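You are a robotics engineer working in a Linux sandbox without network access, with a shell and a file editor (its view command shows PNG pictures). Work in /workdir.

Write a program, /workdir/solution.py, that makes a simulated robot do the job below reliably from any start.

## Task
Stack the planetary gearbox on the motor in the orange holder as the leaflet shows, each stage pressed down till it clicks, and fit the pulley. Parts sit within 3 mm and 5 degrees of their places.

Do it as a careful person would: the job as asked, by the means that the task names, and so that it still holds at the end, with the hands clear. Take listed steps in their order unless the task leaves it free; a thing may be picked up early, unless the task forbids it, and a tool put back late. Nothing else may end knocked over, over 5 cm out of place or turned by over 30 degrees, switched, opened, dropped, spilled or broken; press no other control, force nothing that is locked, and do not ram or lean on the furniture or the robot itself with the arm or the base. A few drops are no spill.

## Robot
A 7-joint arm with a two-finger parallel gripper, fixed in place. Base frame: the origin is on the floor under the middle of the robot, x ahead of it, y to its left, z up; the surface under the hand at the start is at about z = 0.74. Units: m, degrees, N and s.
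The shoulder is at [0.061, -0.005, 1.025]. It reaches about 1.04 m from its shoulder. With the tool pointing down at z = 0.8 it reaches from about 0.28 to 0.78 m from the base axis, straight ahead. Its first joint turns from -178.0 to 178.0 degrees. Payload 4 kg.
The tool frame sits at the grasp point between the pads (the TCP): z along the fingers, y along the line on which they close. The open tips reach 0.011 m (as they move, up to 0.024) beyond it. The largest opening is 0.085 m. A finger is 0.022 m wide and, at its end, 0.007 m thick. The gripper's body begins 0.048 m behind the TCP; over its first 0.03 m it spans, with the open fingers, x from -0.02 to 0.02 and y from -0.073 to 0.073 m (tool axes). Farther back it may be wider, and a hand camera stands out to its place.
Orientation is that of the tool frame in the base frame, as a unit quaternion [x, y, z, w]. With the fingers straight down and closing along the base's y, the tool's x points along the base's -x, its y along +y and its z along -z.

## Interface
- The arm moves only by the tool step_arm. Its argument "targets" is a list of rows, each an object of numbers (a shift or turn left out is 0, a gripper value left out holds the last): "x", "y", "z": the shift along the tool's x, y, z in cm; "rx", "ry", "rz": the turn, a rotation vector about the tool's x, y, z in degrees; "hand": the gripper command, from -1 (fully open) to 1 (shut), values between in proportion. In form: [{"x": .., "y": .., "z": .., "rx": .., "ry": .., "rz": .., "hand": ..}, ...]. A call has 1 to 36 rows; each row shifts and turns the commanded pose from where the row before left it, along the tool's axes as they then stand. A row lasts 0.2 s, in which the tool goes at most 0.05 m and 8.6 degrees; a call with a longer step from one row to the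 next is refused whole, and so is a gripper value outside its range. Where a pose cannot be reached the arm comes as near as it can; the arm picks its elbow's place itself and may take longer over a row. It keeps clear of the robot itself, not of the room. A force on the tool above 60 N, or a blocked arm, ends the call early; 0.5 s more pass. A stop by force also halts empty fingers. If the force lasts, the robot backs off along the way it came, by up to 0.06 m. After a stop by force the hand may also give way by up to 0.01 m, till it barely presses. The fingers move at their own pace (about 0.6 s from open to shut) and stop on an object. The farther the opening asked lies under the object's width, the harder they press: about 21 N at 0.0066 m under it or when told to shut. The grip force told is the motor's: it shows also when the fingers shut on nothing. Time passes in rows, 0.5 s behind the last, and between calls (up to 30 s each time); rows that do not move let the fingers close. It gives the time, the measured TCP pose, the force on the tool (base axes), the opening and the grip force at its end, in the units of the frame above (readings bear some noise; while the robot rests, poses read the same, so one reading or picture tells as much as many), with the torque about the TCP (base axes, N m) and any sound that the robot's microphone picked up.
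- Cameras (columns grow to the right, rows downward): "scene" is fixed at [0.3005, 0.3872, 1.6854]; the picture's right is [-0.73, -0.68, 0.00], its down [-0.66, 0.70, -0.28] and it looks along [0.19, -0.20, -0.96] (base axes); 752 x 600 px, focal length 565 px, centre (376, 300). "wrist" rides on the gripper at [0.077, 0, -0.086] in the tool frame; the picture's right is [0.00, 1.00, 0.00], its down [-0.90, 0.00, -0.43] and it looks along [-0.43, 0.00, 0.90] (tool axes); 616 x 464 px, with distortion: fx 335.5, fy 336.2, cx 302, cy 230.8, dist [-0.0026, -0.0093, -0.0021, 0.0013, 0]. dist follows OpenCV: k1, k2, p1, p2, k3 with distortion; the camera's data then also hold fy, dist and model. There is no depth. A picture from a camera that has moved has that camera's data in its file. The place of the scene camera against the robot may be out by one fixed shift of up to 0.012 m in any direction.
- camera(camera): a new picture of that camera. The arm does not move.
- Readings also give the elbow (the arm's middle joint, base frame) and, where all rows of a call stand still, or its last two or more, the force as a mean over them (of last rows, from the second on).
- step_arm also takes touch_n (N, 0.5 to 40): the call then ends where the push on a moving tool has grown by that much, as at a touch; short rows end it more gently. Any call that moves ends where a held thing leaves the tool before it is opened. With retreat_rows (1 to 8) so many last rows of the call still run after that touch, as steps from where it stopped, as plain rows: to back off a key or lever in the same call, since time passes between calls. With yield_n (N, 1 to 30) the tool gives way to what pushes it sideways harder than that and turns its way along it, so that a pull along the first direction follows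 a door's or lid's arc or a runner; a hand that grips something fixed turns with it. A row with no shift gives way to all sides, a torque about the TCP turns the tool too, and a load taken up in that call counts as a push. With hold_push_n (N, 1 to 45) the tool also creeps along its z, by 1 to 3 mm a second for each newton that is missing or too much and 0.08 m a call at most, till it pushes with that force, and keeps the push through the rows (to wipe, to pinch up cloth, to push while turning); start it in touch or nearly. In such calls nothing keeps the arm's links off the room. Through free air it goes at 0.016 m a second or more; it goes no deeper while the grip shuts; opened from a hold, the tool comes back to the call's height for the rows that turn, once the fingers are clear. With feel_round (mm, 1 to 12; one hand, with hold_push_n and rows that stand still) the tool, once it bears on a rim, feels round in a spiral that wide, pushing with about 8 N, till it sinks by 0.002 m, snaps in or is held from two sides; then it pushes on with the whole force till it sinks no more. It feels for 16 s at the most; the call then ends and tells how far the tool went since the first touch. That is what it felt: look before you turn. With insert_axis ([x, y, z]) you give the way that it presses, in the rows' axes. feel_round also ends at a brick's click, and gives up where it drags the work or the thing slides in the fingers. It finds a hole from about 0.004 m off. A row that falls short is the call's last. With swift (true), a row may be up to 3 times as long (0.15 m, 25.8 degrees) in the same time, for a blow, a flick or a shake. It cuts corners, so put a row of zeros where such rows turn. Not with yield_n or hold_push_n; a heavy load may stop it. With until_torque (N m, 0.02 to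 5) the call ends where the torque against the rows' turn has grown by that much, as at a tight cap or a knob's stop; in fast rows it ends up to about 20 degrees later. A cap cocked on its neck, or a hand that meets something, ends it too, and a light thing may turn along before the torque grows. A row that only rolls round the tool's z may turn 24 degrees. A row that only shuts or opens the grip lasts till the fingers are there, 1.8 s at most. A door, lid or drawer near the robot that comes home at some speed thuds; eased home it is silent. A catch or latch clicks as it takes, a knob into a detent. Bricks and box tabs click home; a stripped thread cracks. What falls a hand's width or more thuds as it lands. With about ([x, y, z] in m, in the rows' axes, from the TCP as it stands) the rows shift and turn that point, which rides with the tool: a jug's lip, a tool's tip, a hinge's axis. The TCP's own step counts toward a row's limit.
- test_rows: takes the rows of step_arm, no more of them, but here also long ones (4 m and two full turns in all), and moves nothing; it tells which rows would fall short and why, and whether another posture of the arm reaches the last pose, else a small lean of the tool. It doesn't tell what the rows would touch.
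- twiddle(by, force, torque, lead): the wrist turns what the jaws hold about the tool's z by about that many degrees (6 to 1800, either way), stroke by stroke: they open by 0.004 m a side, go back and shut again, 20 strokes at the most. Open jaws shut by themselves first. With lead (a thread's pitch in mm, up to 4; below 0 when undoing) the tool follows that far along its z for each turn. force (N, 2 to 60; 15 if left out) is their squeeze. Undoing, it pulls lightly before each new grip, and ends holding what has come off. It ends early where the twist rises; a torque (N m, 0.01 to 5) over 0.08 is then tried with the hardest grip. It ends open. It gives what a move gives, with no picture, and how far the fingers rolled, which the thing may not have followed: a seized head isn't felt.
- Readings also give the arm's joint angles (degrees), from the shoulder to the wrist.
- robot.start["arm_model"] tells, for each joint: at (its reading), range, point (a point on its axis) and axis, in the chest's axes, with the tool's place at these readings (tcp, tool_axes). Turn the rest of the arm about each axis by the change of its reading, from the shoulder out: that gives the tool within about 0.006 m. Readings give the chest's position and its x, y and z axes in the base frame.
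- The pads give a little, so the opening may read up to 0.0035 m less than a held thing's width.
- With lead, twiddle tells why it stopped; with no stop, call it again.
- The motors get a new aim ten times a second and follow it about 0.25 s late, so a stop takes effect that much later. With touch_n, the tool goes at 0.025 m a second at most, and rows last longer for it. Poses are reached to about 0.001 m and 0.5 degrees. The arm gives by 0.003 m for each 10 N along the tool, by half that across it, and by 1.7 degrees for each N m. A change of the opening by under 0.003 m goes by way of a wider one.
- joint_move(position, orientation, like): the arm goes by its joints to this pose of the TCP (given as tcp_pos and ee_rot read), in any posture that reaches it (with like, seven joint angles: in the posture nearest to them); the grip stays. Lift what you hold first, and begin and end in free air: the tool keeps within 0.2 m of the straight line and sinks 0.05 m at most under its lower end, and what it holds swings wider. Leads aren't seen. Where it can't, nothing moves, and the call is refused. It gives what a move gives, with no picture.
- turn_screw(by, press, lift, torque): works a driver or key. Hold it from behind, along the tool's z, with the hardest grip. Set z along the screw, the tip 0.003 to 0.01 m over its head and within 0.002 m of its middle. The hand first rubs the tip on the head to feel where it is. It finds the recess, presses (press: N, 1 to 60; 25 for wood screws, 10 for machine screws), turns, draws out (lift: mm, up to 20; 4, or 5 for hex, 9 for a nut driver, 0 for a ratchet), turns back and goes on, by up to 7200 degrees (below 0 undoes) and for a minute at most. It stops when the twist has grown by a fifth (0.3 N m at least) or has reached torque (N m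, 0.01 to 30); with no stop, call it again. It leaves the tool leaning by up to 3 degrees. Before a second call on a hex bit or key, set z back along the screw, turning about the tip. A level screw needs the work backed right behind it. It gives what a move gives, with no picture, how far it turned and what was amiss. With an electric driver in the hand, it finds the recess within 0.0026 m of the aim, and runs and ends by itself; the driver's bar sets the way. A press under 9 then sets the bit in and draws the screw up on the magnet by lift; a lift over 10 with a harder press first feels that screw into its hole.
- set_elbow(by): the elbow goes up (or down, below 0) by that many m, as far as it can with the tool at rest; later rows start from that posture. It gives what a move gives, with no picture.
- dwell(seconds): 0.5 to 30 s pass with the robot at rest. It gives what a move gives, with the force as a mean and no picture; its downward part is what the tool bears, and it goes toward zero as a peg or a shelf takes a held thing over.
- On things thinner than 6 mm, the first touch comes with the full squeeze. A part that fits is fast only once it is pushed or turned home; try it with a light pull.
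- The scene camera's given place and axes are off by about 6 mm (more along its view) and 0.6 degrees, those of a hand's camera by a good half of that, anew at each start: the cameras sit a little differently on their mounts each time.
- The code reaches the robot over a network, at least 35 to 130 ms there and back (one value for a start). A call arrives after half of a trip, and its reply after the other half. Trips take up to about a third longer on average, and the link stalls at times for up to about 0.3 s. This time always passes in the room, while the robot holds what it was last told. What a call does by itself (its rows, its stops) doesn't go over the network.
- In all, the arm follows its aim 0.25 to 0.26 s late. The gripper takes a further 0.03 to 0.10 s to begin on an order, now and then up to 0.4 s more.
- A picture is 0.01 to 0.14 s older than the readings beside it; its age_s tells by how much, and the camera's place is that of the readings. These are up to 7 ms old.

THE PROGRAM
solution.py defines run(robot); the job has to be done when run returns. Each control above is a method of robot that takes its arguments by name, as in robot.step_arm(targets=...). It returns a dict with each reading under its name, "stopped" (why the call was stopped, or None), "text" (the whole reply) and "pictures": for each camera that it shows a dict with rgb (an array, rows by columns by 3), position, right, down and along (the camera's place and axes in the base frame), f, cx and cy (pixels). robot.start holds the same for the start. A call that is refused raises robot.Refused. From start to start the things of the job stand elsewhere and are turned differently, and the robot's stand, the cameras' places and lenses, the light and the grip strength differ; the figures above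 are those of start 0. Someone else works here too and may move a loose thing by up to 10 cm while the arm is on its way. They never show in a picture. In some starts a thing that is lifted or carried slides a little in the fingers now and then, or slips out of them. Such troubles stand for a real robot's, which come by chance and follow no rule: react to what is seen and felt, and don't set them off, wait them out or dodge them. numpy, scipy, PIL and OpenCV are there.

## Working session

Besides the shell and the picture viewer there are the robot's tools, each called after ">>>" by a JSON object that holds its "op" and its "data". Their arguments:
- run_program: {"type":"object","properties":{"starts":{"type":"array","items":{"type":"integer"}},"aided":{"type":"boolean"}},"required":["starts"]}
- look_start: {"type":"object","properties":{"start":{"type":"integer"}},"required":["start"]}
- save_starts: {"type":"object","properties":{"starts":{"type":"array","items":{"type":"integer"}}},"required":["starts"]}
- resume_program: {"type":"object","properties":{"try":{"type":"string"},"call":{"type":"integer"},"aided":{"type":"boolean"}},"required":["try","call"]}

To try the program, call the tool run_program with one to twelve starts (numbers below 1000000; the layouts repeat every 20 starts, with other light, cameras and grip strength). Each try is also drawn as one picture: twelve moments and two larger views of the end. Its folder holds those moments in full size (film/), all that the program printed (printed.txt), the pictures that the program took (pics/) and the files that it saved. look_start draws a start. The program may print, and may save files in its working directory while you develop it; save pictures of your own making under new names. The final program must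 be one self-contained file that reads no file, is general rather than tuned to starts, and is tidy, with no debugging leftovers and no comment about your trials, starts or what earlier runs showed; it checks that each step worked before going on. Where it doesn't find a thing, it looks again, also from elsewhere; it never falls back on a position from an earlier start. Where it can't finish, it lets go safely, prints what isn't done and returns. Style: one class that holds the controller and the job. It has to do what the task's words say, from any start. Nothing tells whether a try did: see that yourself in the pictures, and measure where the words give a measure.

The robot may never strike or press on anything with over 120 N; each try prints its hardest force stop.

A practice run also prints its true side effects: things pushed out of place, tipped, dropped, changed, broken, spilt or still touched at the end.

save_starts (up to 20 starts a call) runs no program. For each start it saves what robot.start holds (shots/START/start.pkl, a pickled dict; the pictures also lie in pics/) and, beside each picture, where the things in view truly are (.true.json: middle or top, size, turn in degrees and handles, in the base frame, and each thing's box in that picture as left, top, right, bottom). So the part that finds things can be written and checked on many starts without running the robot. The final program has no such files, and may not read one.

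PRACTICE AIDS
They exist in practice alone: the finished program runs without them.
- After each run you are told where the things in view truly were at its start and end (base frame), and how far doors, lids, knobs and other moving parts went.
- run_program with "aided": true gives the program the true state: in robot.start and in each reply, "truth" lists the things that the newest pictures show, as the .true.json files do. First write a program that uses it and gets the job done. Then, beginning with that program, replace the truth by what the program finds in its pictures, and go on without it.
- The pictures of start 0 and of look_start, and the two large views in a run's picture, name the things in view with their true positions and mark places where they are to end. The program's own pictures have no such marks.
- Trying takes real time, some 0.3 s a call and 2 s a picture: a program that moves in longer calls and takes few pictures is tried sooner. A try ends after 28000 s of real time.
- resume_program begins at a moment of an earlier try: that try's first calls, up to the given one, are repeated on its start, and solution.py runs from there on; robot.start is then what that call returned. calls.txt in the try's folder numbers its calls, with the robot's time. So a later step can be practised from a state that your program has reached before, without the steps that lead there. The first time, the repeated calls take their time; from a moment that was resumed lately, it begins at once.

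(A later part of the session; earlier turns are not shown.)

View /workdir/w/z.png

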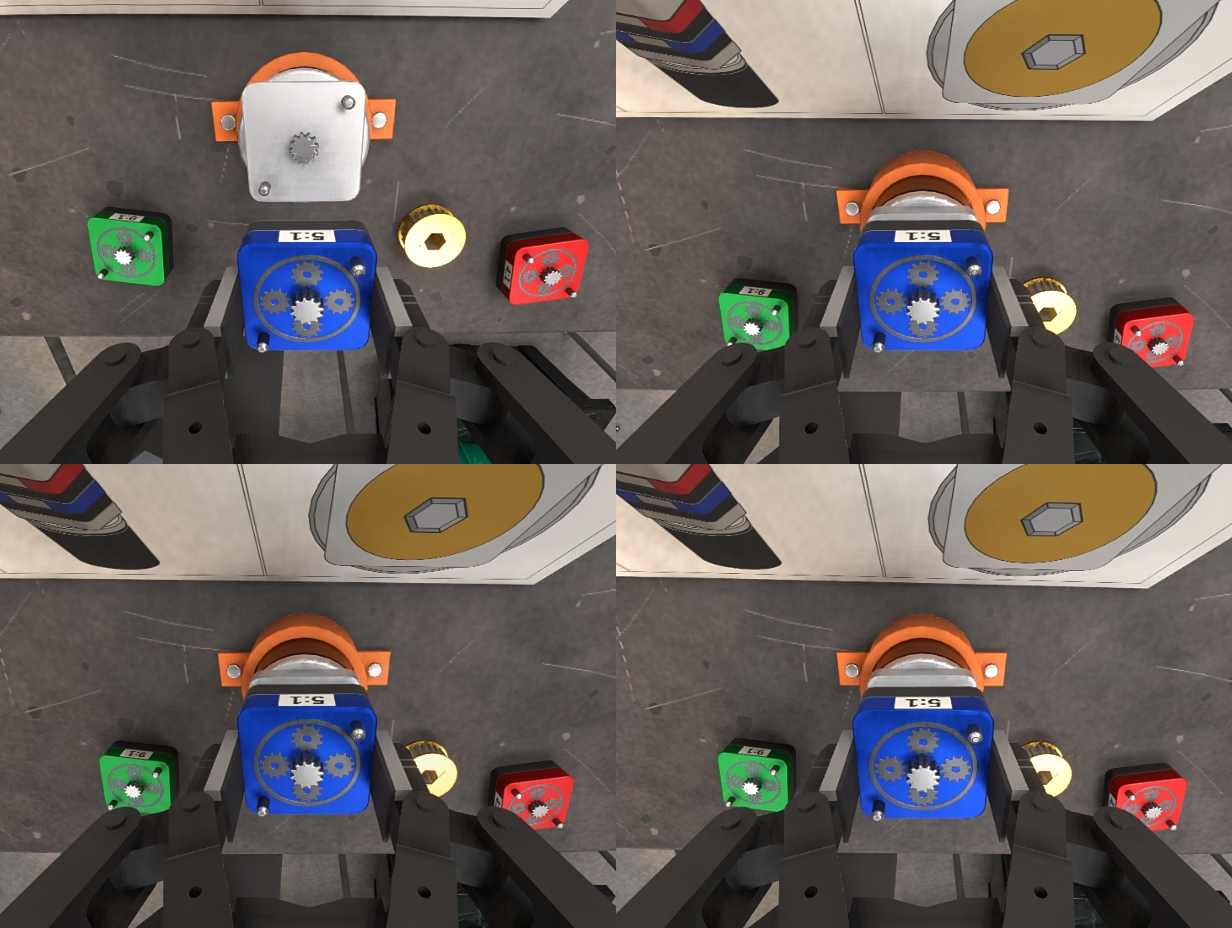

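View /workdir/w/ends.png

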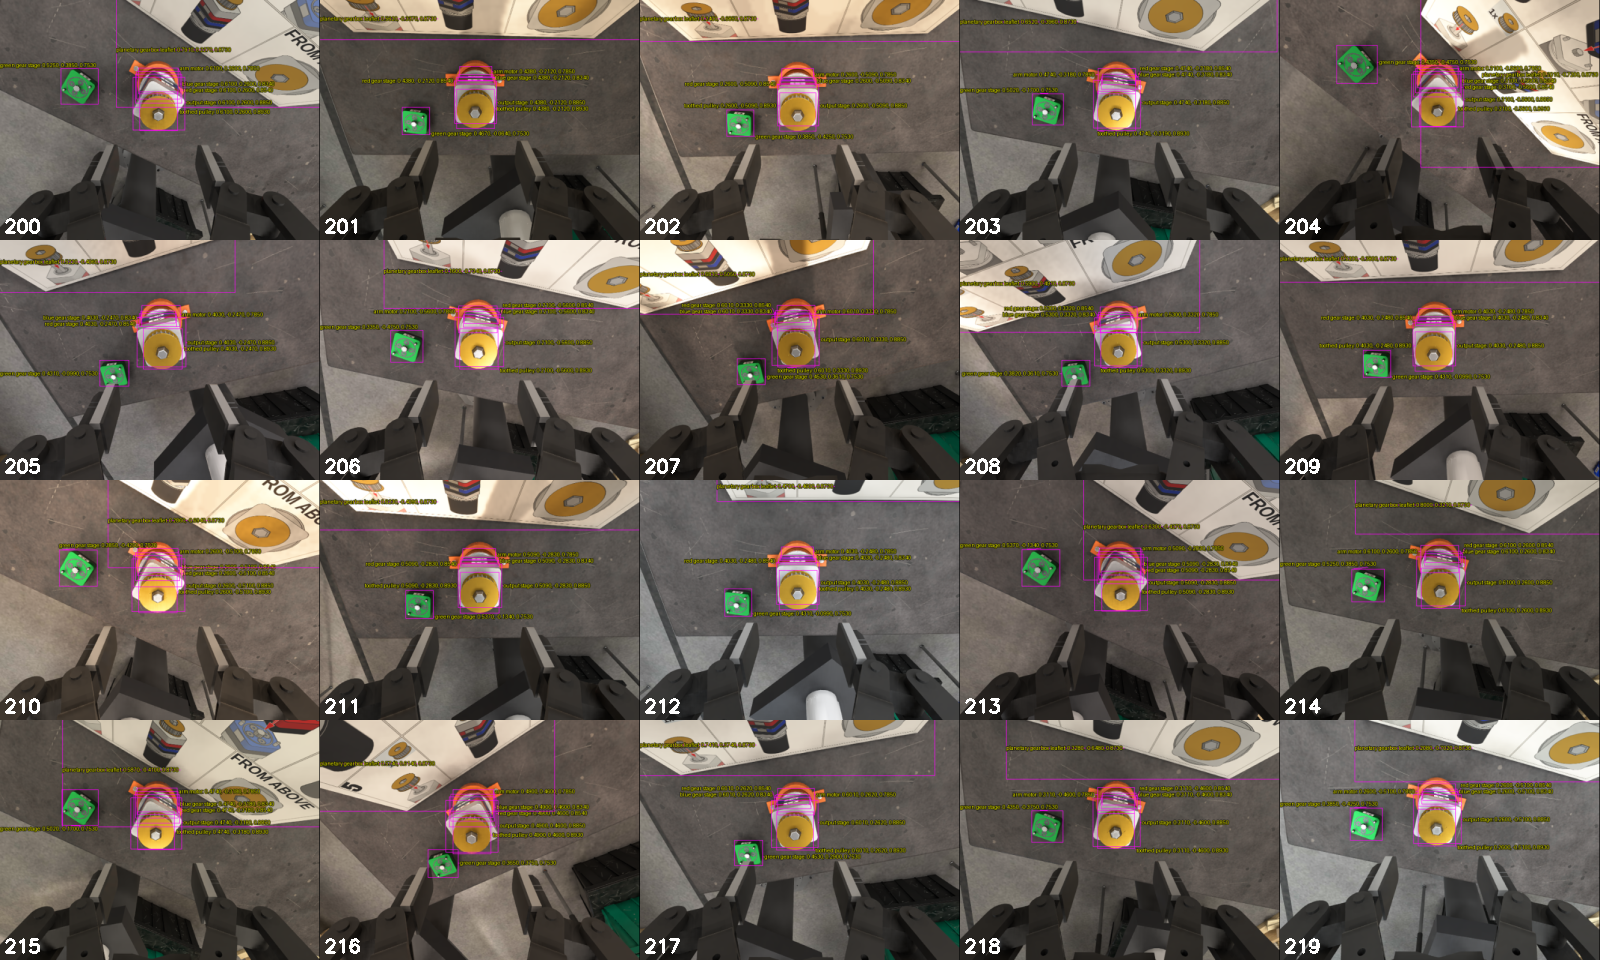

